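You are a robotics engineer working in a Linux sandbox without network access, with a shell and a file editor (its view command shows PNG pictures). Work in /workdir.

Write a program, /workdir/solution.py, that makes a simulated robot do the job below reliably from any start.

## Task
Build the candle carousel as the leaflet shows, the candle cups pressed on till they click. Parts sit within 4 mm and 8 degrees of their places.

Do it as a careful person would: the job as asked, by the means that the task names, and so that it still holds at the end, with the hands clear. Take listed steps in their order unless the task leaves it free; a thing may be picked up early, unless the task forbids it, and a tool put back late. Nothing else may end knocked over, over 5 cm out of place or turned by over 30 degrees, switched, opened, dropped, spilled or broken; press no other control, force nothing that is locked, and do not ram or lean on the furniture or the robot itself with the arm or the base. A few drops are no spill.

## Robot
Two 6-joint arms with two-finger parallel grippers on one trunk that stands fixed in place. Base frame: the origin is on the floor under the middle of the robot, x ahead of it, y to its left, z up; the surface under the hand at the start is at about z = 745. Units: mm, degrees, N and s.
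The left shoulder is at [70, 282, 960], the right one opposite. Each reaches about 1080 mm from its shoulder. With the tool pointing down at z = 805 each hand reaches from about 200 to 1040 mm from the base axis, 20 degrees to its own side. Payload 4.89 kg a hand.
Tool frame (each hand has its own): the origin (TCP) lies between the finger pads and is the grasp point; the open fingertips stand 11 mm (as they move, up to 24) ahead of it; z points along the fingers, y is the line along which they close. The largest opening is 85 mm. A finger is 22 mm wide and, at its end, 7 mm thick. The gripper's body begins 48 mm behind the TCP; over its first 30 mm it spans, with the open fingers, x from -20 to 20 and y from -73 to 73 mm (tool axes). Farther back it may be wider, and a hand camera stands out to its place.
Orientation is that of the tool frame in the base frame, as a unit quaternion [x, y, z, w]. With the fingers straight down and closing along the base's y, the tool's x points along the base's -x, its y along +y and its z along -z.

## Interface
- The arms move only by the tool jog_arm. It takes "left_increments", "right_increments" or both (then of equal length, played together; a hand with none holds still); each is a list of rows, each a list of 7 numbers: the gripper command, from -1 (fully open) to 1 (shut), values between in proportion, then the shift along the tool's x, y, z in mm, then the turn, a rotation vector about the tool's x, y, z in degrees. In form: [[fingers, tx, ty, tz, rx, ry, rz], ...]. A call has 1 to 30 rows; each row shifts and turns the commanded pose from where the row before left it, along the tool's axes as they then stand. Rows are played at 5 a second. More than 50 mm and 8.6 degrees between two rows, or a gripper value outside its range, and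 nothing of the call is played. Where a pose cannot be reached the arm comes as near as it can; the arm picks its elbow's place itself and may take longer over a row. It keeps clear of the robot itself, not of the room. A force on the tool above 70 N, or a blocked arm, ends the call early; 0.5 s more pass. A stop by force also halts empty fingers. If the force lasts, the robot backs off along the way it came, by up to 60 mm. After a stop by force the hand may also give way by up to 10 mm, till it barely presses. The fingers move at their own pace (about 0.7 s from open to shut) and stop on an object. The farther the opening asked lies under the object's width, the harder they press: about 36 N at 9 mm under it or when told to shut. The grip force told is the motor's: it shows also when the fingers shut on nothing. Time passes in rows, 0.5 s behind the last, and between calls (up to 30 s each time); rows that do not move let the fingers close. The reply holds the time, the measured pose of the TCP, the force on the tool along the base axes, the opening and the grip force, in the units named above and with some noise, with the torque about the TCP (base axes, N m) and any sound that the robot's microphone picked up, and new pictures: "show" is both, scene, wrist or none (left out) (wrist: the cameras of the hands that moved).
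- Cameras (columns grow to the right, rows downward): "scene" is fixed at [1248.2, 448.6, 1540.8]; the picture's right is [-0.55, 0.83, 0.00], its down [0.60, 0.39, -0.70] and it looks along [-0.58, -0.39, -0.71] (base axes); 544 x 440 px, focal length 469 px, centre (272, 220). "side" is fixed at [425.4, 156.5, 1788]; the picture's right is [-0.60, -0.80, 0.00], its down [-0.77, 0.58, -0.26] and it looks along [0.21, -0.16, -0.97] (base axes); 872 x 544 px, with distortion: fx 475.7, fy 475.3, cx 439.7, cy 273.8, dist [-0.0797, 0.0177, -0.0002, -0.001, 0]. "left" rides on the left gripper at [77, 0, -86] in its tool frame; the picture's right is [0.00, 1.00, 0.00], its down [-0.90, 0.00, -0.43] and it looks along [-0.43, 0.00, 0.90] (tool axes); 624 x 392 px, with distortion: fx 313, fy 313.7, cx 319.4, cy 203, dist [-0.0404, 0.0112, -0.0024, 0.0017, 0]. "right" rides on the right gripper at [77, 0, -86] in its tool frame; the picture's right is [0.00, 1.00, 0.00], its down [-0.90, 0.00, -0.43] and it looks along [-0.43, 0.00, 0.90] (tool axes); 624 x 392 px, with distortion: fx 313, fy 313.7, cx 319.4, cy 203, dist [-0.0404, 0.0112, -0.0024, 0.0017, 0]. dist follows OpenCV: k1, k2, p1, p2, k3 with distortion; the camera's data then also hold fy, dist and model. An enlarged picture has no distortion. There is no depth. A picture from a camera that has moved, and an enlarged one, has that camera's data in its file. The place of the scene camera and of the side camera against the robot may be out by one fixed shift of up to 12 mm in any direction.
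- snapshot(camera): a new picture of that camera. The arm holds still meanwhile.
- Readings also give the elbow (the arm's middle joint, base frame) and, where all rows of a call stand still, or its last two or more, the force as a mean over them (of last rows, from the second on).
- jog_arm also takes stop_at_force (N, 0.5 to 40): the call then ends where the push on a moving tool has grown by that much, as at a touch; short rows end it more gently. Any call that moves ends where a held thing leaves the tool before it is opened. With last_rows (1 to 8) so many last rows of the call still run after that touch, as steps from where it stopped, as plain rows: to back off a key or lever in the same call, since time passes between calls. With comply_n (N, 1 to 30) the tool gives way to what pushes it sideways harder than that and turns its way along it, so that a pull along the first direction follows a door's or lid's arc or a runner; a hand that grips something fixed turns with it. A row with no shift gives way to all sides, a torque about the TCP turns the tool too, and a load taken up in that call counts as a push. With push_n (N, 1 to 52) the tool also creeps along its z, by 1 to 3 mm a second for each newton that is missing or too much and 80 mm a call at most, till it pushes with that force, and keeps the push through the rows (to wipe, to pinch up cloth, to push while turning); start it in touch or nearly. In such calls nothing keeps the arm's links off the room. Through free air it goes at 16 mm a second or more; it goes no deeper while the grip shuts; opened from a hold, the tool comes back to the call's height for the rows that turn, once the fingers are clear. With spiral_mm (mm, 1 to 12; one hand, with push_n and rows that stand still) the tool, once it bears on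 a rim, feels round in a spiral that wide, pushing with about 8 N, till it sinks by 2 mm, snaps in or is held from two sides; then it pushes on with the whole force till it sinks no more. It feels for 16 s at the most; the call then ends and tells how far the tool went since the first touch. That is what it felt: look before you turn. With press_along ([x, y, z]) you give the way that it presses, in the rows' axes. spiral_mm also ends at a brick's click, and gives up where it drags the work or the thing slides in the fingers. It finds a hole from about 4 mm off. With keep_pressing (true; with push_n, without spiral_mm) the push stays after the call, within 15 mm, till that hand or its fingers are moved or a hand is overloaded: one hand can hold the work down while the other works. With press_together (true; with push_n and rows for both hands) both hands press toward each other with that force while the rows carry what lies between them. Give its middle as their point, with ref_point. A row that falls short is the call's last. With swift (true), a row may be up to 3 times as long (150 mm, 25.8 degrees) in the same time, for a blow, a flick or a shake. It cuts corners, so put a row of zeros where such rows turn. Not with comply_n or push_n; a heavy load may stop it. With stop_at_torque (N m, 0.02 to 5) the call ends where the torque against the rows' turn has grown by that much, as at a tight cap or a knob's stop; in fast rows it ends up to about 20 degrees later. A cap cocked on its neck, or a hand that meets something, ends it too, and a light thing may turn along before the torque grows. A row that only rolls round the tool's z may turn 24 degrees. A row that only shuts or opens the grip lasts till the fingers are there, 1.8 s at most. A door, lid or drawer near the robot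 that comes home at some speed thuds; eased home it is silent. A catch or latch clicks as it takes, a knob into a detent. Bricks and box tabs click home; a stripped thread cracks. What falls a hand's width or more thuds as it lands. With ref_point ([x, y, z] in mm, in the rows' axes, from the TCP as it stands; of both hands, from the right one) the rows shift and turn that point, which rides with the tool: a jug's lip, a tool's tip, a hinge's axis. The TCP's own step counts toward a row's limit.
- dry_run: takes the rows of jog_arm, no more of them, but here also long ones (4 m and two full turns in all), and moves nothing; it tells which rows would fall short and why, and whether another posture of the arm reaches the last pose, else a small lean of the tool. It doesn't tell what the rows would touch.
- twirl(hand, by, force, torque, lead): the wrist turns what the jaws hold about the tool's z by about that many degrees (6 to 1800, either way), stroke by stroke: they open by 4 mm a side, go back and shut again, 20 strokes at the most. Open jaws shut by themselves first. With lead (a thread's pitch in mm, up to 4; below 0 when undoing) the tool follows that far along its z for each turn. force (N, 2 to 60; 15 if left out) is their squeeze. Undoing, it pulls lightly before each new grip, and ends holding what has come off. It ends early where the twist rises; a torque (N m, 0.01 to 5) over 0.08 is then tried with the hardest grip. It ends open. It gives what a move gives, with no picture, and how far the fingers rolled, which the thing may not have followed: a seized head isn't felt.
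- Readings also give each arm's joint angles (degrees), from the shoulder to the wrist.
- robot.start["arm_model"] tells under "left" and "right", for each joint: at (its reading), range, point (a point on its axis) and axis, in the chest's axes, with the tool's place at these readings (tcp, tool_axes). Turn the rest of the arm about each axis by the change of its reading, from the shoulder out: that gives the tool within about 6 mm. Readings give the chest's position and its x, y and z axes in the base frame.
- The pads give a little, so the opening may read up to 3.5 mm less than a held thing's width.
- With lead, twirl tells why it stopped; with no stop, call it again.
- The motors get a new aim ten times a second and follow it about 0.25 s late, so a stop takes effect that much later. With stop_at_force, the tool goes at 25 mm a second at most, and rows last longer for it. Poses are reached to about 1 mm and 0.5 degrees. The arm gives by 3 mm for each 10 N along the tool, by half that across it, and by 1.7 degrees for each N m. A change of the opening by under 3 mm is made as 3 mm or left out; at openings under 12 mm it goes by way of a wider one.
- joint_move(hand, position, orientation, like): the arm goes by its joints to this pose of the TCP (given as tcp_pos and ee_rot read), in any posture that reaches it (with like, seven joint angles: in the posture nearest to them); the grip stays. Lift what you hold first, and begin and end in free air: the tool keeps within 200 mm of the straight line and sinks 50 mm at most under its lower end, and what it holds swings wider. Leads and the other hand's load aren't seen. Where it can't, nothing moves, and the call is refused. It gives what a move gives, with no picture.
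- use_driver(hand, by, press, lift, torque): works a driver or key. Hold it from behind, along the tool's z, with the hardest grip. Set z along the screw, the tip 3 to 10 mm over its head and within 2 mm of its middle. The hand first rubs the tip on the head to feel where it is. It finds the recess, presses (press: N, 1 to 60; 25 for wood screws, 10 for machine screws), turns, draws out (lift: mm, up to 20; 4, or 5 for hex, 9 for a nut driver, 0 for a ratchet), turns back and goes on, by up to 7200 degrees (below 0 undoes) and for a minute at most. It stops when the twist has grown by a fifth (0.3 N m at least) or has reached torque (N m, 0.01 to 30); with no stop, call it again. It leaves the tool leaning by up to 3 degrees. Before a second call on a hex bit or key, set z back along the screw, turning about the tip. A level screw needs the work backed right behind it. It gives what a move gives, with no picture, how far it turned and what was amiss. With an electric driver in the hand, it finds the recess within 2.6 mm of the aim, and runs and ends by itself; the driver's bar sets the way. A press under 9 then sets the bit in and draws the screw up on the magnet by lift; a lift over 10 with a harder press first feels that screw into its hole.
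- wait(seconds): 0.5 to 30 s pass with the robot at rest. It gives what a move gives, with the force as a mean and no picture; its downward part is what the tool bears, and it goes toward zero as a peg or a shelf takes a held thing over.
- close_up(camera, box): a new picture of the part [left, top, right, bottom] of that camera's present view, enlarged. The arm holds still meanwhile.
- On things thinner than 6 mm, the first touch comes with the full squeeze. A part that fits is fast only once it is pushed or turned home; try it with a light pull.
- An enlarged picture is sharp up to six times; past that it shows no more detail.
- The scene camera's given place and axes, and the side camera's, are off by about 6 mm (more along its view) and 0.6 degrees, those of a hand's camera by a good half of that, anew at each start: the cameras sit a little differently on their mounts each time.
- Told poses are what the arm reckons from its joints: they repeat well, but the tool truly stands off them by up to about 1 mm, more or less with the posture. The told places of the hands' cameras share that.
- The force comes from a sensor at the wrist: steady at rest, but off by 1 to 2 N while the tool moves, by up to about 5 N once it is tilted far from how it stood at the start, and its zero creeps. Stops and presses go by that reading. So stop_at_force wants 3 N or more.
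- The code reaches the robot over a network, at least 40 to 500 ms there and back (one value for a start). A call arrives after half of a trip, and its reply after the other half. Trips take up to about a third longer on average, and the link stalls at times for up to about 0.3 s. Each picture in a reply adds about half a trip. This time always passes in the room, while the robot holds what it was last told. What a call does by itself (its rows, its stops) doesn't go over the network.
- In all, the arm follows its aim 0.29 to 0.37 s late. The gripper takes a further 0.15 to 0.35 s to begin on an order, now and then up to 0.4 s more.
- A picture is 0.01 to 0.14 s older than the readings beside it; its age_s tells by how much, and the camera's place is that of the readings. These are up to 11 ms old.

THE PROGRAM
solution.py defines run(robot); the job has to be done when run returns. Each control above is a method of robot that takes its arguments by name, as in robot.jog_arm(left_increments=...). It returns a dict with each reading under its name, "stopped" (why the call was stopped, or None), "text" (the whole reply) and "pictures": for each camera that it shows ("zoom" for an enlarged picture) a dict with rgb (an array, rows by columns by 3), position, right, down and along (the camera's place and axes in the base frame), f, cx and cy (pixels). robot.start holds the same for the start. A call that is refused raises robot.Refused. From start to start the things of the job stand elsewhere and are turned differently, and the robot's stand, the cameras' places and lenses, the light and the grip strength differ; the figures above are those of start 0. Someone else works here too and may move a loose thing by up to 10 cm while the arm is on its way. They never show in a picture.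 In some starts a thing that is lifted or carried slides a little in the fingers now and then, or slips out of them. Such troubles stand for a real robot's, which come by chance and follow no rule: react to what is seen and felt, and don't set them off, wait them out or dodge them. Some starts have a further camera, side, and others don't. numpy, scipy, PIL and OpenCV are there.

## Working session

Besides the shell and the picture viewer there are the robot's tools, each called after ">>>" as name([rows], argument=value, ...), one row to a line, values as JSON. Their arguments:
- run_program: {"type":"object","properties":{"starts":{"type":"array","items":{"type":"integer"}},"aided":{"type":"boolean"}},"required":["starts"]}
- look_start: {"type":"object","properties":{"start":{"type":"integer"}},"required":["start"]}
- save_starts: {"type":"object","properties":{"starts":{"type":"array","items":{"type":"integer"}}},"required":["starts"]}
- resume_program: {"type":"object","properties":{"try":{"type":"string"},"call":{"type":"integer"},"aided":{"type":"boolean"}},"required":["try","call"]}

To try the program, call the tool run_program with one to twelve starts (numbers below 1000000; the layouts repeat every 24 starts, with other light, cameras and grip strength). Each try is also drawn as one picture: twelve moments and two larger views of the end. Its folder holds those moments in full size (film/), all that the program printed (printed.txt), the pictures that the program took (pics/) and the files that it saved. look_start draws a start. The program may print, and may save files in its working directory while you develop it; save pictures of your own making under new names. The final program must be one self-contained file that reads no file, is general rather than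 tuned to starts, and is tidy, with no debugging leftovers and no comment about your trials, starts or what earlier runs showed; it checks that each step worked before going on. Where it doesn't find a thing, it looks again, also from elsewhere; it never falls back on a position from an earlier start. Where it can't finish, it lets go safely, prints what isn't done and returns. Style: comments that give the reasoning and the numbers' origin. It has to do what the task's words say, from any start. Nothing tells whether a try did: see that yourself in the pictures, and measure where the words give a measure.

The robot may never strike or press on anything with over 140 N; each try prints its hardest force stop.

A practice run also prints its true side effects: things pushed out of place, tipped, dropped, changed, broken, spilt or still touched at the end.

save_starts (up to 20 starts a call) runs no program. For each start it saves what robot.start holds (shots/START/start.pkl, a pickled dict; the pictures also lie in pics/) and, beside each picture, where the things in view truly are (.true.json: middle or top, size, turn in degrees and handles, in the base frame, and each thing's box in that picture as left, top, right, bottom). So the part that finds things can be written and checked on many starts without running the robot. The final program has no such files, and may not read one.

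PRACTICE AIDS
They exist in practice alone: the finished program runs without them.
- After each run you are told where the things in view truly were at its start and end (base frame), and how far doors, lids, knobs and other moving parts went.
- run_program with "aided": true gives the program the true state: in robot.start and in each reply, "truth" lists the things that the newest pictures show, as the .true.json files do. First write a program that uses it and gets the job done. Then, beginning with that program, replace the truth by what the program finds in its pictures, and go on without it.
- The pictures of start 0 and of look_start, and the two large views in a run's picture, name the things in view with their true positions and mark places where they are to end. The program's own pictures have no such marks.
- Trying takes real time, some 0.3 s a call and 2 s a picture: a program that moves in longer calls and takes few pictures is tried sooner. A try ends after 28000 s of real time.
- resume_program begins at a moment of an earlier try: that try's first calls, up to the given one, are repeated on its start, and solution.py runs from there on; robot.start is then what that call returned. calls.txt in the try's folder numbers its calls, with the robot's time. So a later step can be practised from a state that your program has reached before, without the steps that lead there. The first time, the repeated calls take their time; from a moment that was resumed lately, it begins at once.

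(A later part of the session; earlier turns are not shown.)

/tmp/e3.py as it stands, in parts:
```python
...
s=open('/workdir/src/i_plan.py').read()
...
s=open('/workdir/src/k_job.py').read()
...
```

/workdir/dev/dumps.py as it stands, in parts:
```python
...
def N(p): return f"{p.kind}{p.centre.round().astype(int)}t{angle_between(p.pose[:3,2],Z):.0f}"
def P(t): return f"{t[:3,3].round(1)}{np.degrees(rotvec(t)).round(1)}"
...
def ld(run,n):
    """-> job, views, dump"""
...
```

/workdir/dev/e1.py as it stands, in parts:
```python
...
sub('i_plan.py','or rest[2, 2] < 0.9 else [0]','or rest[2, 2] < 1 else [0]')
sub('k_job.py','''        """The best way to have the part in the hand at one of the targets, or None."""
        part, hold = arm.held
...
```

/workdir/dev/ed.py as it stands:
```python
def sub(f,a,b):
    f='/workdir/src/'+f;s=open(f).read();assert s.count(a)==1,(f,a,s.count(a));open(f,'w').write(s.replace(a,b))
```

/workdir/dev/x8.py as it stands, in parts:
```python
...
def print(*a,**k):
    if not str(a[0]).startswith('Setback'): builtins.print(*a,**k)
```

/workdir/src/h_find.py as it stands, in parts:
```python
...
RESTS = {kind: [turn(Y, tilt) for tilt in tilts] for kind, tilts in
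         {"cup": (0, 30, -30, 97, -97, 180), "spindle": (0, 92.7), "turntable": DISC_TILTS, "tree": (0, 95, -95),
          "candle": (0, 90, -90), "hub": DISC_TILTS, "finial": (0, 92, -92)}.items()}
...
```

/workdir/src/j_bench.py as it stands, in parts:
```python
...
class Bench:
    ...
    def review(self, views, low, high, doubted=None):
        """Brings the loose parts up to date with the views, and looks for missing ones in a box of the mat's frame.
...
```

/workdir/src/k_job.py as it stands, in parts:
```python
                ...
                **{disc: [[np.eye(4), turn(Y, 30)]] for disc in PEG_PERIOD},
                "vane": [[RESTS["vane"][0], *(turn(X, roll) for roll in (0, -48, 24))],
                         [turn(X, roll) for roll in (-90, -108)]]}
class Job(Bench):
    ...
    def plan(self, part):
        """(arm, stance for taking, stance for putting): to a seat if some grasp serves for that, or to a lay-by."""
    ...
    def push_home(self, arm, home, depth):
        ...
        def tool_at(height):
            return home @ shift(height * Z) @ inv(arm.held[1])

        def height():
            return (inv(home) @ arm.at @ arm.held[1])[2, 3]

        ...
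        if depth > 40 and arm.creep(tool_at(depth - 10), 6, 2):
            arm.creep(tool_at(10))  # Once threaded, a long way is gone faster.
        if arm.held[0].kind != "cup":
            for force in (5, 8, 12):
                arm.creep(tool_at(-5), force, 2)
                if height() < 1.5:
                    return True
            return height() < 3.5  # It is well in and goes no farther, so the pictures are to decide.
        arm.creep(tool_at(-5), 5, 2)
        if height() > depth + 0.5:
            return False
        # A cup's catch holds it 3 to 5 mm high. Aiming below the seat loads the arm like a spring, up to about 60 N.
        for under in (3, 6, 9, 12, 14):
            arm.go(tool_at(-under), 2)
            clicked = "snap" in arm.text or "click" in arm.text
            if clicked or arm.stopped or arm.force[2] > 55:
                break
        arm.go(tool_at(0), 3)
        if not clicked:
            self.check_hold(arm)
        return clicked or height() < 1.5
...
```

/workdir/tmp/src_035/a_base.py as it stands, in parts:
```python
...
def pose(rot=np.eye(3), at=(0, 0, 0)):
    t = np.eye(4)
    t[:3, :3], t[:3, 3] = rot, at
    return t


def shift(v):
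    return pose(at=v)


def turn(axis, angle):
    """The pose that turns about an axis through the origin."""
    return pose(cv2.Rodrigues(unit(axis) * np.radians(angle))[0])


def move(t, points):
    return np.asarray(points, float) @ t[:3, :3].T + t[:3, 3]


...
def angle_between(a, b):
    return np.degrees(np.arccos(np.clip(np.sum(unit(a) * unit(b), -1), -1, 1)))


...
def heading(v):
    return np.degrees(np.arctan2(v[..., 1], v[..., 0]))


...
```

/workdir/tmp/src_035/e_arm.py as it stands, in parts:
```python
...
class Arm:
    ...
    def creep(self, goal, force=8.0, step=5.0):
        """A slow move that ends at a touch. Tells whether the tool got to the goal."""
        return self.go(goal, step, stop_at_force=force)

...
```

```bash
cd /workdir/dev; export OMP_NUM_THREADS=1 OPENBLAS_NUM_THREADS=1; cat t76.py; python3 - <<'E'
from ed import sub
sub('k_job.py','''        arm.creep(tool_at(-5), 5, 2)
        if height() > depth + 0.5:
            return False
        # A cup's catch holds it 3 to 5 mm high. Aiming below the seat loads the arm like a spring, up to about 60 N.
''','''        # A cup's catch holds it about 5 mm high. Aiming below the seat loads the arm like a spring, up to about 60 N.
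        arm.creep(tool_at(-5), 5, 2)
''')
sub('k_job.py','(0, -48, 24)','(0, -48)')
E
cat > /tmp/u4.py <<'E'
from dumps import *
for run,n in (('036_start2418',73),):
  for rep in range(3):
    j,views,D=ld(run,n);j.random=np.random.default_rng(rep)
    part=j.room.parts[D['doubted']];j.review(views,D['low'],D['high'],part)
    print(N(part),P(part.pose),'roll',np.degrees(np.arctan2(part.pose[2,1],part.pose[2,2])))
    for step in range(4):
        r=j.plan(part)
        if not r: print('none');break
        g=r[1].grasp;t=r[2].tool@g.hold
        print('  ',r[0].name,'R'*g.rough,'close',inv(g.hold)[:3,1],'cost %.1f'%g.cost,'tilts %.0f %.0f'%tuple(angle_between(s.tool[:3,2],-Z) for s in r[1:]),'to',t[:3,3],'roll %.0f'%np.degrees(np.arctan2(t[2,1],t[2,2])),'regrasp',part.regrasp)
        if not part.regrasp: break
        roll=np.degrees(np.arctan2(t[2,1],t[2,2]))
        rest=RESTS['vane'][0] if -55<roll<30 else pose(t[:3,:3])
        if -55<roll<30: rest=turn(Z,heading(t[:3,0]))@rest
        c=move(t,part.shape.middle);c[2]=j.room.mat[2,3]
        part.pose=shift(c)@shift(-move(rest,part.shape.middle)*[1,1,0]-move(rest,part.shape.corners)[:,2].min()*Z)@rest
E
PYTHONPATH=.:$PYTHONPATH python3 /tmp/u4.py
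```

```text
from t35 import *
from dumps import ld
for a in sys.argv[1:]:
    r,n=a.split(':');j,v,D=ld(r,int(n));go(j,a)
vane[ 971 -296  757]t91 [ 978.5 -266.9  752.7][ 64.1 -73.2 -61.2] roll 91.1201897314701
   right R close [-0.02  0.67 -0.75] cost 11.0 tilts 42 49 to [ 756.53 -294.51  762.95] roll 0 regrasp True
   right  close [-0.  1. -0.] cost 3.0 tilts 27 14 to [843.7  -26.52 900.27] roll -2 regrasp False
vane[ 971 -296  757]t91 [ 978.5 -266.9  752.7][ 64.1 -73.2 -61.2] roll 91.1201897314701
   right R close [-0.06  0.45 -0.89] cost 7.1 tilts 27 64 to [ 770.97 -298.38  767.53] roll 0 regrasp True
   right  close [-0.  1. -0.] cost 3.0 tilts 27 14 to [843.7  -26.52 900.27] roll -2 regrasp False
vane[ 971 -296  757]t91 [ 978.5 -266.9  752.7][ 64.1 -73.2 -61.2] roll 91.1201897314701
   right R close [ 0.06  0.43 -0.9 ] cost 6.7 tilts 27 64 to [ 770.97 -298.38  767.53] roll 0 regrasp True
   right  close [-0.  1. -0.] cost 3.0 tilts 27 14 to [843.7  -26.52 900.27] roll -2 regrasp False
```

```bash
cd /workdir && ls && wc -l src/*.py && grep -n -B8 -A8 "LAY_BY_RESTS =" src/*.py
```

```text
dev
meas.py
mont.py
pics
runs
shots
solution.py
src
start0
tab.py
tmp
    96 src/a_base.py
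   157 src/b_shapes.py
   107 src/c_parts.py
   187 src/d_vision.py
   248 src/e_arm.py
   263 src/f_room.py
   106 src/g_layout.py
   324 src/h_find.py
   361 src/i_plan.py
   357 src/j_bench.py
   370 src/k_job.py
  2576 total
src/k_job.py-5-# ---------------------------------------------------------------------------------------------
src/k_job.py-6-
src/k_job.py-7-GIVE = 0.3  # mm that the arm gives along the tool for each newton
src/k_job.py-8-
src/k_job.py-9-# The ways to put a part down for a new grasp: first those that leave it right side up, then those that leave
src/k_job.py-10-# it on its side, as half a turn takes two goes. A vane rolled by -50 to 35 degrees settles right side up, and
src/k_job.py-11-# one rolled by -110 to -90 on its side; a cup, a finial and a disc right themselves if they lean by much less
src/k_job.py-12-# than the 55, 38 and 80 degrees at which they would tip over.
src/k_job.py:13:LAY_BY_RESTS = {"cup": [[np.eye(4), turn(Y, 25)], [RESTS["cup"][3]]], "spindle": [RESTS["spindle"][1:]],
src/k_job.py-14-                "candle": [[np.eye(4)], [RESTS["candle"][1]]], "finial": [[np.eye(4), turn(Y, 20)]],
src/k_job.py-15-                **{disc: [[np.eye(4), turn(Y, 30)]] for disc in PEG_PERIOD},
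src/k_job.py-16-                "vane": [[RESTS["vane"][0], *(turn(X, roll) for roll in (0, -48))],
src/k_job.py-17-                         [turn(X, roll) for roll in (-90, -108)]]}
src/k_job.py-18-
src/k_job.py-19-
src/k_job.py-20-class Job(Bench):
src/k_job.py-21-    def lacking(self):
```

```bash
cd /workdir && sed -i 's/A vane rolled by -50 to 35 degrees settles right side up, and/A vane rolled by -50 to 0 degrees settles right side up, and/' src/k_job.py && cat src/k_job.py
```

```text
# ---------------------------------------------------------------------------------------------
# Building.
# ---------------------------------------------------------------------------------------------

GIVE = 0.3  # mm that the arm gives along the tool for each newton

# The ways to put a part down for a new grasp: first those that leave it right side up, then those that leave
# it on its side, as half a turn takes two goes. A vane rolled by -50 to 0 degrees settles right side up, and
# one rolled by -110 to -90 on its side; a cup, a finial and a disc right themselves if they lean by much less
# than the 55, 38 and 80 degrees at which they would tip over.
LAY_BY_RESTS = {"cup": [[np.eye(4), turn(Y, 25)], [RESTS["cup"][3]]], "spindle": [RESTS["spindle"][1:]],
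                "candle": [[np.eye(4)], [RESTS["candle"][1]]], "finial": [[np.eye(4), turn(Y, 20)]],
                **{disc: [[np.eye(4), turn(Y, 30)]] for disc in PEG_PERIOD},
                "vane": [[RESTS["vane"][0], *(turn(X, roll) for roll in (0, -48))],
                         [turn(X, roll) for roll in (-90, -108)]]}


class Job(Bench):
    def lacking(self):
        """The kinds that are not yet all in the carousel, in the leaflet's order, with how many are not."""
        built = [p.kind for p in self.room.parts if p.parent]
        return {kind: KIT[kind] - built.count(kind) for kind in SEATS if built.count(kind) < KIT[kind]}

    def seat_targets(self, kind):
        """The free seats, their poses and their costs. Far seats go first, as fewer grasps reach them."""
        seats = self.free_seats(kind)
        poses = [seat_pose(kind, *seat) for seat in seats]
        ranges = np.array([min(norm(t[:3, 3] - arm.kin.shoulder) for arm in self.ready) for t in poses])
        return seats, poses, (ranges.max() - ranges) / 60

    def onward_costs(self, part, poses):
        """By quick tests alone, how much dearer than the best it is to get to a seat from each pose; 6 at most."""
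        options, best = seating_grasps(part.kind), np.full(len(poses), 99.0)
        for arm in self.ready if self.free_seats(part.kind) else ():
            puts = Stances(self.room, arm, part, options, *self.seat_targets(part.kind)[1:]).totals.min(1)
            puts += [grasp.cost for grasp in options]
            some = np.flatnonzero(np.isfinite(puts))
            if len(some):
                costs = Stances(self.room, arm, part, [options[g] for g in some], poses).totals + puts[some, None]
                best = np.minimum(best, costs.min(0).reshape(len(poses), -1).min(1))
        return np.minimum(best - best.min(), 6)

    def lay_by_targets(self, part, *others):
        """Sets of poses to put a part down in, with costs and the drop allowed; last come those that don't right it.

        The costs have some noise, so that a second go at a part doesn't repeat the first.
        """
        for rests in LAY_BY_RESTS.get(part.kind, [[np.eye(4)]]) + [[pose(t[:3, :3])] for t in (part.pose, *others)]:
            spots = free_spots(self.room, part, rests[0])
            if not spots:
                continue
            places, costs = (np.array(column) for column in zip(*spots))
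            settled = lay_bys(part, rests[0], places)
            # The next grasp comes from the top, which had best lean toward the robot. A vane's leans to its left.
            tops = np.cross(Z, settled[..., :3, 0]) if part.kind == "vane" else settled[..., :3, 2]
            costs = costs[:, None] + 1 + np.sum(tops * unit(places * [1, 1, 0])[:, None], -1)
            costs += self.onward_costs(part, settled.reshape(-1, 4, 4)).reshape(costs.shape)
            sets = [lay_bys(part, rest, places) for rest in rests]
            penalties = [(costs + 0.7 * rank + self.random.uniform(0, 0.5, poses.shape[:2])).ravel()
                         for rank, poses in enumerate(sets)]
            drop = 12 if part.kind == "vane" or rests[0][2, 2] < 1 else 0
            yield [t for poses in sets for t in poses.reshape(-1, 4, 4)], np.concatenate(penalties), drop

    def plan(self, part):
        """(arm, stance for taking, stance for putting): to a seat if some grasp serves for that, or to a lay-by."""
        arm = self.arm_for(part.centre)
        handicaps = {other: 1.5 * (other is not arm) for other in self.ready}
        if part.kind not in (*PEG_PERIOD, "vane"):
            part.pose = part.pose @ turn(Z, heading(part.pose[2, :3]))  # so that one spin has the fingers close level
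        plan = plan_move(self.room, part, seating_grasps(part.kind), handicaps, *self.seat_targets(part.kind)[1:])
        part.regrasp = not plan
        if part.regrasp:
            rough = [g for other in self.ready for g in rough_grasps(self.room, other, part, self.random)]
            options = grasps(part.kind) + rough
            plans = (plan_move(self.room, part, options, handicaps, *targets) for targets in self.lay_by_targets(part))
            plan = next(filter(None, plans), None)
        return plan

    def fetch(self, kind):
        """Takes up one more part of a kind, with a grasp that can seat it if there is one."""
        for first in (True, False, False, False):
            if kind in self.missing() and (first or not self.loose(kind)):
                self.search(kind)
        if kind not in self.lacking():  # It has turned up in its seat.
            return
        if not self.loose(kind):
            raise Impasse(f"a {kind} is nowhere to be found")
        # First what lies on the carousel, and then what the arm that is out can take.
        part = min(self.loose(kind), key=lambda p: (p.tries, norm(p.centre - self.base.centre) > 100,
                                                    self.arm_for(p.centre) is not self.active, -p.centre[2]))
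        part.tries += 1
        arm, was = self.arm_for(part.centre), part.centre
        local = move(inv(self.room.mat), was)
        views = self.views_of(arm, part.outline(22), 3, [part])
        self.review(views, local - 60, local + 60, part)
        near = [p for p in self.loose(kind) if p is part or norm(p.centre - was) < 30]
        if not near:
            raise Setback(f"a {kind} is no longer where it was", was)
        part = min(near, key=lambda p: norm(p.centre - was))
        if kind in FLIPS:
            part.pose = right_way_up(kind, part.pose, self.with_side_views(part, views), self.room.blockers(part))
        plan = self.plan(part)
        if plan:
            self.pick(plan[0], part, plan[1])
        elif part.tries > 1:  # By now any neighbour of its kind that can be taken has gone.
            self.shove(part)
            raise Setback(f"a {kind} lay where no grasp gets at it", part.centre)

    def shove(self, part):
        """Pushes a part out of a tight place, with too little force to harm what it may meet."""
        plan = plan_shove(self.room, sorted(self.ready, key=lambda arm: arm is not self.active), part, self.random)
        if plan:
            arm, tool, way, stroke = plan
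            self.enter(arm, tool, way, 0, 0)
            self.room.strike(part)
            arm.creep(shift(stroke) @ tool, 5, 2)
            arm.creep(tool)

    def pick(self, arm, part, stance):
        grasp, blockers = stance.grasp, self.room.blockers(part)
        part.pose = stance.tool @ grasp.hold
        self.enter(arm, stance.tool, stance.retreat, 35, grasp.opening)
        # A last look: the part may have been moved, and from here the arm's own errors cancel.
        view = arm.look(part.outline(8))
        t = fit(part.shape, part.pose, [view], belief(0.6, 1), 2, blockers)
        in_view = len(visible_edges(part.shape, t, view, blockers)[0]) > 30
        if in_view and support(part.shape, t, [view], blockers) < 0.35:
            self.room.strike(part)
            raise Setback(f"a {part.kind} is no longer where it was", part.centre)
        tool = t @ inv(grasp.hold)
        arm.creep(tool, 6, 4)
        short = (inv(arm.at) @ tool)[:3, 3]
        if norm(short) > (2.5 if part.tries < 2 else 4):  # A shallower hold will do rather than none.
            grasp.cost += 0.5  # so that another grasp gets its turn
            raise Setback("something is in the fingers' way", part.centre)
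        arm.grip(0)
        if not grasp.narrowest < arm.opening < grasp.width + 2:
            grasp.cost += 0.5
            arm.grip(grasp.opening)
            raise Setback(f"the fingers have not shut squarely on a {part.kind}", part.centre)
        self.room.parts.remove(part)
        part.tries = 0
        hold = shift(short * [1, 0, 1]) @ grasp.hold  # The fingers have centred it.
        if grasp.rough:
            hold = squared(part.kind, hold, grasp.width, arm.opening)
        arm.held, arm.grasp, arm.narrowest = (part, hold), grasp, grasp.narrowest
        self.lift(arm, shift(stance.lift) @ tool)
        self.check_hold(arm)

    def lift(self, arm, top):
        """Raises a part into free air. Near the table's edge it goes slantwise toward the mat, if there is room."""
        arm.way_out = top
        if self.room.from_edge(top[:3, 3]) < 75:
            clear = shift((MAT_THICKNESS + 5) * Z) @ arm.aim
            for slant in (1.5, 0.7):
                way, gap = self.room.shaft(arm, clear, unit(Z + slant * self.room.mat[:3, 0]), arm.opening,
                                           self.room.things(), arm.held, least=4)
                if gap > 0 and arm.creep(clear, 15):
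                    arm.way_out = shift(way) @ clear
                    break
        arm.withdraw()

    def check_hold(self, arm, also=np.zeros((0, 3))):
        """Measures how the part lies in the fingers. Gives the picture, which shows the points in `also` too."""
        part, hold = arm.held
        view = arm.look(np.vstack([move(arm.at @ hold, 1.1 * part.shape.corners), also]))
        shape, tool = part.shape, view.tool
        view.blockers = [(fingers(round(arm.opening) - 2), tool)]  # Edges that graze a pad show poorly.
        pads = np.array([0, 0, fingertip(arm.opening) - 7])
        guess, pivot = tool @ hold, move(inv(hold), pads)
        if part.kind in PEG_PERIOD:  # A disc rolls a little as the pads close on its boss.
            rolled = [guess @ turn(Z, a) for a in sorted(range(-20, 21, 2), key=abs)]
            guess = max(rolled, key=lambda t: support(shape, t, [view]))
        # Between the pads a part can slide in their plane and turn about the line of closing, and little else.
        # One picture tells little along its line of sight, so the plainer story wins unless it fits clearly worse.
        plumb = tool @ turn(Y, -np.degrees(np.arctan2(tool[2, 0], -tool[2, 2])))
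        firm, sagged = belief((0.7, 0.5, 0.7), 1, tool), belief((0.7, 0.5, 5), 1, plumb)
        swung = belief((3, 0.5, 5), (1.5, 15, 1.5), plumb)
        poses = [fit(shape, guess, [view], prior, reach, pivot=pivot)
                 for prior, reach in ((firm, 2), (sagged, 5), (swung, 5))]
        scores = [support(shape, t, [view], slack=0.35) for t in poses]
        if max(scores) < 0.6:
            starts = [tool @ shift([x, 0, z]) @ turn_about(pads, Y, a) @ hold
                      for x, z, a in corners(range(-9, 10, 3), range(-6, 16, 3), range(-30, 31, 10))]
            start = max(starts, key=lambda t: support(shape, t, [view], slack=1.5))
            poses.append(fit(shape, guess, [view], swung, 3, pivot=pivot, start=start))
            scores.append(support(shape, poses[-1], [view], slack=0.35))
        t = poses[int(np.argmax(np.maximum(scores, 0.42) + [0.13, 0.09, 0, 0][:len(scores)]))]
        arm.held = (part, inv(tool) @ t)
        view.blockers.append((shape, t))
        return view

    def stance_for(self, arm, *targets):
        """The best way to have the part in the hand at one of the targets, or None.

        The hold has been measured by now, so the gaps that were planned for its errors may be used up.
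        """
        part, hold = arm.held
        grasp = Grasp(hold, arm.grasp.width, arm.grasp.opening)
        result = cheapest([Stances(self.room, arm, part, [grasp], *targets, least=0.2)])
        return result and result[1][0]

    def let_go(self, arm, stance):
        """Opens the fingers once the arm no longer presses: a finger that bears down would drag the work aside."""
        level = arm.at[2, 3]
        for _ in range(4):
            push = arm.force[2] - arm.tare
            if push < 1.5 or arm.at[2, 3] > level + 0.5:
                break
            arm.go(shift(GIVE * push * Z) @ arm.aim)
        (part, hold), arm.held = arm.held, None
        part.pose, part.tries = arm.at @ hold, 0
        self.room.parts.append(part)
        arm.grip(stance.grasp.opening)
        arm.way_out = shift(stance.retreat) @ arm.aim

    def put_down(self, arm):
        """Puts the part in the hand down on a free spot of the mat."""
        part, hold = arm.held
        stances = (self.stance_for(arm, *targets) for targets in self.lay_by_targets(part, DOWN @ hold))
        stance = next(filter(None, stances), None)
        if not stance:
            raise Impasse(f"there is no place to put a {part.kind} down")
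        self.enter(arm, stance.tool, stance.lift, 25)
        if part.tries < 3:
            part.tries += 1
            self.check_hold(arm)
        tool = stance.tool @ stance.grasp.hold @ inv(arm.held[1])
        if not stance.allows(self.room, arm, tool):
            return
        if arm.creep(shift(5 * Z) @ tool, 5):
            arm.creep(shift(-1.5 * Z) @ tool, 4, 1.5)
        self.let_go(arm, stance)
        self.room.tried.append(part.centre)
        arm.withdraw()

    def insert(self, arm):
        """Seats the part in the hand."""
        part = arm.held[0]
        part.tries += 1
        seats, poses, penalties = self.seat_targets(part.kind)
        stance = part.tries <= 4 and self.stance_for(arm, poses, penalties)
        if not stance:
            arm.grasp.cost += 1  # so that another grasp gets its turn
            part.regrasp, part.tries = True, 0
            return
        parent, seat = seats[stance.target]
        depth = SEATS[part.kind][2]
        mouth = move(poses[stance.target], np.array(corners((-18, 18), (-18, 18), (depth - 12, depth + 4))))
        toward = heading(parent.centre - arm.kin.shoulder)
        turns = [stance.tool] + [leaning(toward, tilt, toward) for tilt in (0, 25)]
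        views = self.views_of(arm, np.vstack([parent.outline(5), mouth]), 2, [parent], turns)
        if not self.follow(parent, views):
            raise Setback(f"the {parent.kind} is not as it was", parent.centre)
        stance = self.stance_for(arm, [seat_pose(part.kind, parent, seat)])
        if not stance:
            return
        home = inv(parent.pose) @ stance.tool @ stance.grasp.hold
        self.enter(arm, stance.tool, stance.lift, depth + 14)
        self.follow(parent, views + [self.check_hold(arm, mouth)])
        home = parent.pose @ home
        if not (stance.allows(self.room, arm, home @ inv(arm.held[1])) and self.push_home(arm, home, depth)):
            return
        self.let_go(arm, stance)
        self.mount(part, parent, seat)
        arm.withdraw()
        if part.kind != "cup" and not self.verify(part):
            raise Setback(f"a {part.kind} has not stayed in its seat", part.centre)

    def push_home(self, arm, home, depth):
        """Slides the part in the hand to its pose `home` from `depth` mm above. Tells whether it got there."""
        def tool_at(height):
            return home @ shift(height * Z) @ inv(arm.held[1])

        def height():
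            return (inv(home) @ arm.at @ arm.held[1])[2, 3]

        # The chamfers take up about 2 mm. A repeated try aims a little to one side, another one each time.
        tries = arm.held[0].tries
        home = shift(ring(1.2 * (tries > 2), self.random.uniform(0, 360))) @ home
        if not arm.go(tool_at(depth + 10), stop_at_force=6) or not arm.creep(tool_at(depth + 2), 6, 3):
            return False
        if depth > 40 and arm.creep(tool_at(depth - 10), 6, 2):
            arm.creep(tool_at(10))  # Once threaded, a long way is gone faster.
        if arm.held[0].kind != "cup":
            for force in (5, 8, 12):
                arm.creep(tool_at(-5), force, 2)
                if height() < 1.5:
                    return True
            return height() < 3.5  # It is well in and goes no farther, so the pictures are to decide.
        # A cup's catch holds it about 5 mm high. Aiming below the seat loads the arm like a spring, up to about 60 N.
        arm.creep(tool_at(-5), 5, 2)
        for under in (3, 6, 9, 12, 14):
            arm.go(tool_at(-under), 2)
            clicked = "snap" in arm.text or "click" in arm.text
            if clicked or arm.stopped or arm.force[2] > 55:
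                break
        arm.go(tool_at(0), 3)
        if not clicked:
            self.check_hold(arm)
        return clicked or height() < 1.5

    def recover(self, setback):
        """Takes stock after a setback: first of the carousel, if that may have suffered, then of the loose parts."""
        if self.active:
            self.active.withdraw()
        if setback.near is not None:
            if self.room.from_axis(setback.near) < 170:
                self.inspect()
            self.scan(setback.near, 130)

    def build(self):
        """Each round does what comes next for the carousel as it is seen to be, so mishaps are made good."""
        self.get_bearings()
        setback, idle, fewest = None, 0, sum(KIT.values())
        while idle < 24:  # rounds since the carousel last grew; a part takes two, or four with a new grasp
            try:
                idle, lacking, last, setback = idle + 1, self.lacking(), setback, None
                if sum(lacking.values()) < fewest:
                    idle, fewest = 0, sum(lacking.values())
                    self.room.tried.clear()
                    for arm in self.arms:
                        arm.balked.clear()
                due, held = next(iter(lacking), None), self.active.held
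                if last:
                    self.recover(last)
                elif held and (held[0].regrasp or held[0].kind != due):
                    self.put_down(self.active)
                elif held:
                    self.insert(self.active)
                elif due:
                    self.fetch(due)
                elif self.inspect():
                    return
            except Setback as trouble:
                setback = trouble
                print(f"Setback: {trouble}.")
        raise Impasse("the tries for the next part are used up")

    def finish(self):
        """Puts down what is still held and takes the hands clear."""
        arm = self.active
        for _ in range(4):
            try:
                while arm and arm.held:
                    self.put_down(arm)
                if arm:
                    self.park(arm)
                return
            except (Setback, Impasse):
                if arm.held and arm.way_out is None:  # Failing a free spot, straight down onto whatever is there.
                    top, arm.held = arm.aim, None
                    arm.creep(shift((self.room.mat[2, 3] - top[2, 3]) * Z) @ top, 4)
                    arm.grip(arm.grasp.opening)
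                    arm.way_out = top


def run(robot):
    job = None
    try:
        job = Job(robot)
        job.build()
        print("The carousel is built.")
    except (Impasse, Setback, robot.Refused) as reason:
        left = ", ".join(f"{n} x {kind}" for kind, n in (job.lacking() if job else KIT).items())
        print(f"Not done, as {reason}. Not in the carousel: {left}.")
    if job:
        job.finish()
```

```bash
cd /workdir && cat src/j_bench.py
```

```text
# ---------------------------------------------------------------------------------------------
# Looking round the bench, and keeping the room's model true to it.
# ---------------------------------------------------------------------------------------------

# In the leaflet's order: what each kind goes on, its seats there, and how far it slides to get home.
SEATS = {"cup": ("base", [shift(ring(PIN_CIRCLE, a, BASE_TOP)) for a in (0, 120, 240)], 6),
         "spindle": ("base", [shift(BASE_TOP * Z)], BUSH_TOP - BASE_TOP),
         "turntable": ("spindle", [shift(COLLAR_TOP * Z) @ turn(Z, 60)], 140 - COLLAR_TOP),
         "tree": ("turntable", [shift(ring(PEG_CIRCLE, a, 6)) for a in (0, 120, 240)], 9),
         "candle": ("cup", [shift(9 * Z)], 12),
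         "hub": ("spindle", [shift(122 * Z) @ turn(Z, 30)], 18),
         "vane": ("hub", [turn(Z, a) @ shift([TAB_CIRCLE, 0, 6]) for a in range(0, 360, 60)], 12),
         "finial": ("hub", [shift(24 * Z)], 8)}
WORKTOP = np.array([(-195, -530), (260, 500)])  # where parts can lie within reach, in the mat's frame


class Impasse(Exception):
    """The job cannot be finished."""


def seat_pose(kind, parent, seat):
    return parent.pose @ SEATS[kind][1][seat]


def first_sight(robot, arms):
    """The mat's pose from the first pictures; failing that, from new ones with the hands higher and tipped outward."""
    pictures = robot.start["pictures"]
    for _ in range(3):
        views = {name: whole_view(picture) for name, picture in pictures.items()}
        mat = find_mat(list(views.values()))
        if mat is not None:
            return fit(MAT + BASE.placed(BASE_ON_MAT), mat, [views[arm.name] for arm in arms],
                       belief((10, 10, 1), (0.1, 0.1, 1.5)), 15)
        for arm in arms:
            arm.go(shift(40 * Z) @ arm.aim @ turn(Y, -8))
            arm.rest = arm.at
        pictures = {name: robot.snapshot(camera=name)["pictures"][name] for name in pictures}
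    raise Impasse("the mat with the kit is nowhere to be seen")


class Bench:
    """Only one arm is out over the mat at a time; the other one waits, drawn back."""

    def __init__(self, robot):
        self.arms = [Arm(robot, name) for name in ("left", "right")]
        self.room = Room(self.arms, first_sight(robot, self.arms))
        self.base = self.room.base
        self.ready, self.active = [], None  # the arms whose cameras are calibrated, and the one that is out
        self.random = np.random.default_rng(2)

    # Getting about

    def travel(self, arm, goal, opening=None):
        """Takes the tool through free air to the goal. Tells whether there was a way.

        The fingers are set only there: where the way begins, the spindle may still stand between their links.
        """
        arm.withdraw()
        start, path = arm.aim, self.room.route(arm, goal)
        if path and not arm.jog(path):
            row = int(np.argmin([norm(t[:3, 3] - arm.at[:3, 3]) for t in path]))
            arm.way_out = [start, start, *path][row]  # two rows back along the way it came
            arm.balked.append(goal)
            raise Setback(f"the {arm.name} arm was stopped on its way", arm.at[:3, 3])
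        if path and opening not in (None, arm.asked):
            arm.grip(opening)
        return bool(path)

    def enter(self, arm, tool, way, height, opening=None):
        """Goes to free air along `way` from a tool pose, and from there in to that height over it."""
        self.use(arm)
        arm.balked.append(tool)  # until it has got there
        if not self.travel(arm, shift(way) @ tool, opening):
            raise Setback(f"the {arm.name} arm finds no way")
        arm.way_out = arm.aim
        if norm(way) > height and not arm.creep(shift(height * unit(way)) @ tool):
            raise Setback("something is in the hand's way", tool[:3, 3])
        arm.balked.pop()
        arm.tare = arm.force[2]

    def park(self, arm):
        toward = heading(self.room.mat[:3, 3] - arm.kin.shoulder)
        for reach, part, height in itertools.product((370, 430, 500), (0.3, 0.6, 1), (1080, 1020)):
            place = arm.kin.shoulder * [1, 1, 0] + ring(reach, part * toward, height)
            if self.travel(arm, shift(place) @ leaning(0, 0, part * toward), 0):
                break
        arm.rest = arm.at

    def use(self, arm):
        if self.active not in (None, arm):
            self.park(self.active)
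        self.active = arm

    def arm_for(self, point, loyalty=80.0):
        """The nearer arm; the one that is out stays at work unless it is that much farther off."""
        if self.active and self.active.held:
            return self.active
        return min(self.ready, key=lambda arm: norm(point - arm.kin.shoulder) - loyalty * (arm is self.active))

    def views_of(self, arm, points, count, but=(), turns=None, **options):
        """Pictures of these points from different sides."""
        self.use(arm)
        arm.withdraw()
        toward = heading(points.mean(0) - arm.kin.shoulder)
        turns = turns or [leaning(toward, tilt, toward) for tilt in (10, 0, 30)]
        tools = self.room.outlooks(arm, points, turns, count, but, **options)
        tools.sort(key=lambda tool: norm(tool[:3, 3] - arm.aim[:3, 3]))
        return [arm.look(points) for tool in tools if self.travel(arm, tool)]

    def with_side_views(self, part, views):
        """These views, and as many more from the side as it takes to be sure which way up a part is."""
        arm, blockers = self.arm_for(part.centre), self.room.blockers(part)
        toward = heading(part.centre - arm.kin.shoulder)
        for yaws in ((0, 120, -120), (60, -60, 180)):
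            if part.kind not in FLIPS or abs(way_up_odds(part.kind, part.pose, views, blockers)) > 3:
                break
            turns = [leaning(toward + yaw, tilt, toward + yaw) for yaw, tilt in corners(yaws, (25, 0))]
            views = views + self.views_of(arm, part.outline(6), 2, [part], turns, across=part.pose[:3, 2])
        return views

    # Getting started

    def feel(self, arm, base):
        """The base's pose with its height as a fingertip finds it, and how sure that height is.

        Pictures alone leave a doubt of about 1 mm between the base's height and the camera's.
        """
        toward = heading(base[:3, 3] - arm.kin.shoulder)
        tool = shift(base[:3, 3] + ring(-40, toward, BASE_TOP + fingertip(0))) @ leaning(0, 0, toward)
        way, gap = self.room.shaft(arm, shift(15 * Z) @ tool, Z, 0, self.room.things())
        if gap >= TIGHTEST:
            self.enter(arm, tool, way + 15 * Z, 5, 0)
            if not arm.creep(shift(-5 * Z) @ tool, 3, 1) and abs(arm.at[2, 3] - tool[2, 3]) < 3:
                return shift((arm.at[2, 3] - tool[2, 3]) * Z) @ base, 0.1
        return base, 3

    def calibrate(self, arm):
        """Learns how a hand's camera sits, with the hand turned and tipped every way over the base."""
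        toward, views = heading(self.base.centre - arm.kin.shoulder), []
        for tilt, roll in ((30, 0), (10, 90), (15, 170), (0, 0), (10, -90), (30, -110)):
            views += self.views_of(arm, self.base.outline(9), 1, [self.base], [leaning(toward, tilt, toward - roll)])
        if len(views) < 3:
            return
        mount, base = fit_mount(self.base.pose, 3, views)
        if support(BASE, base, views) < 0.55:
            self.find_base(views)
            return
        mount, base = fit_mount(*self.feel(arm, base), views)
        if not self.ready:
            self.base.pose = base
            self.room.lay_out(shift((base[2, 3] - self.room.mat[2, 3]) * Z) @ self.room.mat)
        arm.mount, arm.tint = mount, mat_tint(views, self.room.mat, self.room.blockers())
        arm.bias = self.base.pose[:3, 3] - base[:3, 3]
        if norm(arm.bias) > 6:  # Each arm is up to 2 mm out; at more than this, the base has been slid along.
            arm.bias *= Z
            self.base.pose = shift(arm.bias) @ base
        arm.aim = shift(arm.bias) @ arm.aim
        self.ready.append(arm)

    def get_bearings(self):
        for arm in self.arms:
            self.park(arm)
        for arm in self.arms * 2:
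            if arm not in self.ready and norm(self.base.centre - arm.kin.shoulder) < 1060:
                self.calibrate(arm)
        if not self.ready:
            raise Impasse("no hand camera gets a clear view of the base")
        mat = self.room.mat
        behind = move(mat, corners(np.linspace(180, 400, 3), np.linspace(-300, 300, 5), (0, 220)))
        for arm in self.ready[::-1]:
            toward = heading(behind.mean(0) - arm.kin.shoulder)
            turns = [leaning(toward, tilt, heading(mat[:3, 0])) for tilt in (30, 15)]
            leaflet = find_leaflet(self.views_of(arm, behind, 3, turns=turns, distances=(450, 550)), mat)
            if leaflet:
                self.room.leaflet = leaflet
                break
        views = self.sweep()
        whole = join([MAT] + [shape.placed(t) for shape, t in FIXTURES])
        self.room.lay_out(fit(whole, mat, views, belief((5, 5, 0.02), (0.01, 0.01, 1)), 8, [(BASE, self.base.pose)]))
        # The spindle has too little colour to be found by it, so its holder is the first place to look.
        self.room.parts.append(Thing("spindle", SHAPES["spindle"], self.room.mat @ FIXTURES[-1][1]))
        self.review(views, *WORKTOP, self.room.parts[-1])
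        if not self.missing().get("spindle"):
            self.room.clutter = SHAPES["candle"].high[2] + 6

    # Loose parts

    def loose(self, kind=None):
        return [p for p in self.room.parts if p is not self.base and not p.parent and kind in (None, p.kind)]

    def missing(self):
        """How many of each kind are unaccounted for."""
        known = [p.kind for p in self.room.parts] + [arm.held[0].kind for arm in self.arms if arm.held]
        return {kind: n - known.count(kind) for kind, n in KIT.items() if n > known.count(kind)}

    def sweep(self, jitter=0.0):
        """Pictures of the whole worktop, two of each of twelve overlapping tiles."""
        mat, views = self.room.mat, []
        tile = np.array(corners(np.linspace(-85, 85, 4), np.linspace(-140, 140, 4), (0, 30)))
        tiles = [move(mat, tile + [x, y, 0] + jitter * self.random.uniform(-1, 1, 3) * [1, 1, 0])
                 for y in (-390, -140, 110, 360) for x in (-130, 10, 150)]
        for arm in sorted(self.ready, key=lambda arm: arm is not self.active):
            for points in tiles:
                if self.arm_for(points.mean(0), 0) is arm:
                    toward = heading(points.mean(0) - arm.kin.shoulder)
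                    turns = [leaning(toward, tilt, heading(mat[:3, 0])) for tilt in (0, 15, 30)]
                    views += self.views_of(arm, points, 2, turns=turns, distances=(300, 380))
        return views

    def review(self, views, low, high, doubted=None):
        """Brings the loose parts up to date with the views, and looks for missing ones in a box of the mat's frame.

        A part is struck off if its colour has gone; the doubted one is unless its edges are confirmed too.
        """
        loose = self.loose()
        finder = Finder(self.room, views, loose)
        for part in loose:
            best = finder.best_views(part.centre)
            clear = [view for view in best if view.sees(part.outline(), finder.known).mean() > 0.8]
            if len(clear) >= 2 or part is doubted:
                seen = max(finder.sightings([(part.kind, part.pose)], best), key=lambda s: s.score)
                if seen:
                    part.pose = seen.pose
                elif part is doubted or finder.judge(part.kind, part.pose, clear).colour < 0.15:
                    self.room.strike(part)
        if self.missing():
            found = Finder(self.room, views).find(self.missing(), low, high)
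            self.room.parts += [Thing(seen.kind, SHAPES[seen.kind], seen.pose) for seen in found]
        for part in self.loose():
            self.adopt(part)

    def scan(self, point, radius, doubted=None):
        """Looks over the worktop round a point."""
        local = move(inv(self.room.mat), point)
        middle = np.clip(local[:2], *WORKTOP)
        low, high = np.clip([middle - radius, middle + radius], *WORKTOP)
        points = move(self.room.mat, corners(*np.linspace(low, high, 3).T, (0, np.clip(local[2], 20, 150))))
        self.review(self.views_of(self.arm_for(point), points, 3), low, high, doubted)

    def search(self, kind):
        """Looks for a missing part all over the worktop, and then closely wherever its colour shows."""
        views = self.sweep(40)
        self.review(views, *WORKTOP)
        if kind == "spindle":  # Upright in its holder or in the bush, it shows no colour of its own.
            for t in (self.room.fixtures[-1].pose, seat_pose(kind, self.base, 0)):
                if kind in self.missing():
                    self.room.parts.append(Thing(kind, SHAPES[kind], t))
                    self.scan(self.room.parts[-1].centre, 40, self.room.parts[-1])
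        for seed in list(itertools.islice(Finder(self.room, views).seeds(TELLING_PAINT[kind], *WORKTOP), 5)):
            if kind in self.missing():
                self.scan(seed, 25 + 1.5 * SHAPES[kind].radius)

    # The carousel

    def free_seats(self, kind):
        on, seats, _ = SEATS[kind]
        return [(parent, seat) for parent in self.room.parts for seat in range(len(seats))
                if parent.kind == on and (parent.parent or parent is self.base)
                and not any((p.kind, p.parent, p.seat) == (kind, parent, seat) for p in self.room.parts)]

    def mount(self, part, parent, seat):
        """Enters a part as being in its seat. Only a disc keeps the turn that it was seen to have."""
        part.parent, part.seat = parent, seat
        if part.kind not in PEG_PERIOD:
            self.room.set_pose(part, seat_pose(part.kind, parent, seat))

    @staticmethod
    def sits(kind, t, seat):
        """Whether a part at this pose is home, well within the 4 mm and 8 degrees asked for.

        A disc that is level at the right height can only be on the spindle, whose own place is harder to measure.
        """
        miss = inv(seat) @ t
        askew = np.degrees(norm(rotvec(miss))) if kind == "vane" else angle_between(miss[:3, 2], Z)
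        return abs(miss[2, 3]) < 2.2 and norm(miss[:2, 3]) < (10 if kind in PEG_PERIOD else 3.5) and askew < 6.5

    def adopt(self, part):
        """A loose part that is seen in a free seat belongs to the carousel."""
        for parent, seat in self.free_seats(part.kind):
            if self.sits(part.kind, part.pose, seat_pose(part.kind, parent, seat)):
                self.mount(part, parent, seat)

    def follow(self, thing, views, reach=3.0):
        """Measures anew where a piece of the carousel is: the base slides, the spindle leans and the discs spin."""
        fixed = [p for p in self.room.parts if p.parent is thing and "spindle" not in (p.kind, thing.kind)]
        shape = join([thing.shape] + [p.shape.placed(inv(thing.pose) @ p.pose) for p in fixed])
        blockers = self.room.blockers(thing, *fixed)
        guess, prior = thing.pose, belief((3, 3, 0.02), (0.01, 0.01, 3))
        if thing.parent:
            guess, prior = seat_pose(thing.kind, thing.parent, thing.seat), belief((2, 2, 0.4), (1, 1, 3))
            guess = guess @ turn(Z, heading((inv(guess) @ thing.pose)[:3, 0]))
        starts = [thing.pose]
        if thing.kind == "spindle":  # With 1.1 degrees of play in the bush, its tip can sway by its own width.
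            starts += [guess @ turn(ring(1, a), 1.1) for a in range(0, 360, 60)]
        t = max((fit(shape, guess, views, prior, reach, blockers, np.zeros(3), start) for start in starts),
                key=lambda t: support(shape, t, views, blockers))
        if thing.kind in PEG_PERIOD or reach > 3:
            half = 180 if fixed else PEG_PERIOD.get(thing.kind, 120) // 2
            spin = max(range(-half, half, 3),
                       key=lambda a: support(shape, t @ turn(Z, a), views[:2], blockers, 1.2) - abs(a) / 5000)
            t = fit(shape, guess @ turn(Z, spin), views, prior, 2, blockers, np.zeros(3), t @ turn(Z, spin))
        if support(shape, t, views, blockers) < 0.45:
            return False
        if thing.kind == "spindle":  # The discs on it are measured better by themselves.
            thing.pose = t
        else:
            self.room.set_pose(thing, t)
        return True

    def find_base(self, views):
        """Finds the base by its colour after it has been moved, by up to 100 mm or a little more."""
        steps = np.arange(-126, 127, 6)
        poses = np.array([shift(self.room.mat[:3, :2] @ xy) for xy in corners(steps, steps)]) @ self.base.pose
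        finder = Finder(self.room, views, [p for p in self.room.parts if p is self.base or p.parent])
        before = self.base.pose
        self.room.set_pose(self.base, poses[finder.colour(BASE, poses, views)[0].argmax()])
        if not self.follow(self.base, views, 8):
            self.room.set_pose(self.base, before)

    def seated(self, part, views):
        """Whether the views show a part in its seat."""
        if part.kind in ("spindle", *PEG_PERIOD):
            self.follow(part, views)
        seen = Finder(self.room, views, [part]).refine(part.kind, part.pose, views, 2)
        return seen.edges > 0.4 and self.sits(part.kind, seen.pose, seat_pose(part.kind, part.parent, part.seat))

    def verify(self, part):
        """Looks closely at a part that ought to be in its seat. If it is not, it counts as loose or as missing."""
        parent, arm, views = part.parent, self.arm_for(part.centre), []
        both = part.outline(12) if parent is self.base else np.vstack([part.outline(), parent.outline()])
        for points, count, but in ((both, 2, [part, parent]), (part.outline(15), 3, [part])):
            views += self.views_of(arm, points, count, but)
            self.follow(parent, views)
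            if self.seated(part, self.with_side_views(part, views)):
                return True
        part.parent = part.seat = None
        self.scan(part.centre, 60, part)
        return part.parent is not None

    def inspect(self):
        """Goes over the whole carousel. Tells whether all its parts are still in their seats."""
        built = [p for p in self.room.parts if p.parent]
        points = np.vstack([p.outline() for p in [self.base, *built]])
        views = self.views_of(self.arm_for(self.base.centre), points, 4, [self.base, *built])
        if not self.follow(self.base, views):
            self.find_base(views)
        for disc in (p for p in built if p.kind in PEG_PERIOD):
            self.follow(disc, views)
        # From the top down: what bears a seated part is in its own seat, though little of it may show.
        # A cup that has clicked stays on.
        sound = True
        for part in sorted(built, key=lambda p: -list(SEATS).index(p.kind)):
            if part.kind != "cup" and not any(p.parent is part for p in self.room.parts):
                sound &= self.seated(part, views) or self.verify(part)
        return sound
```

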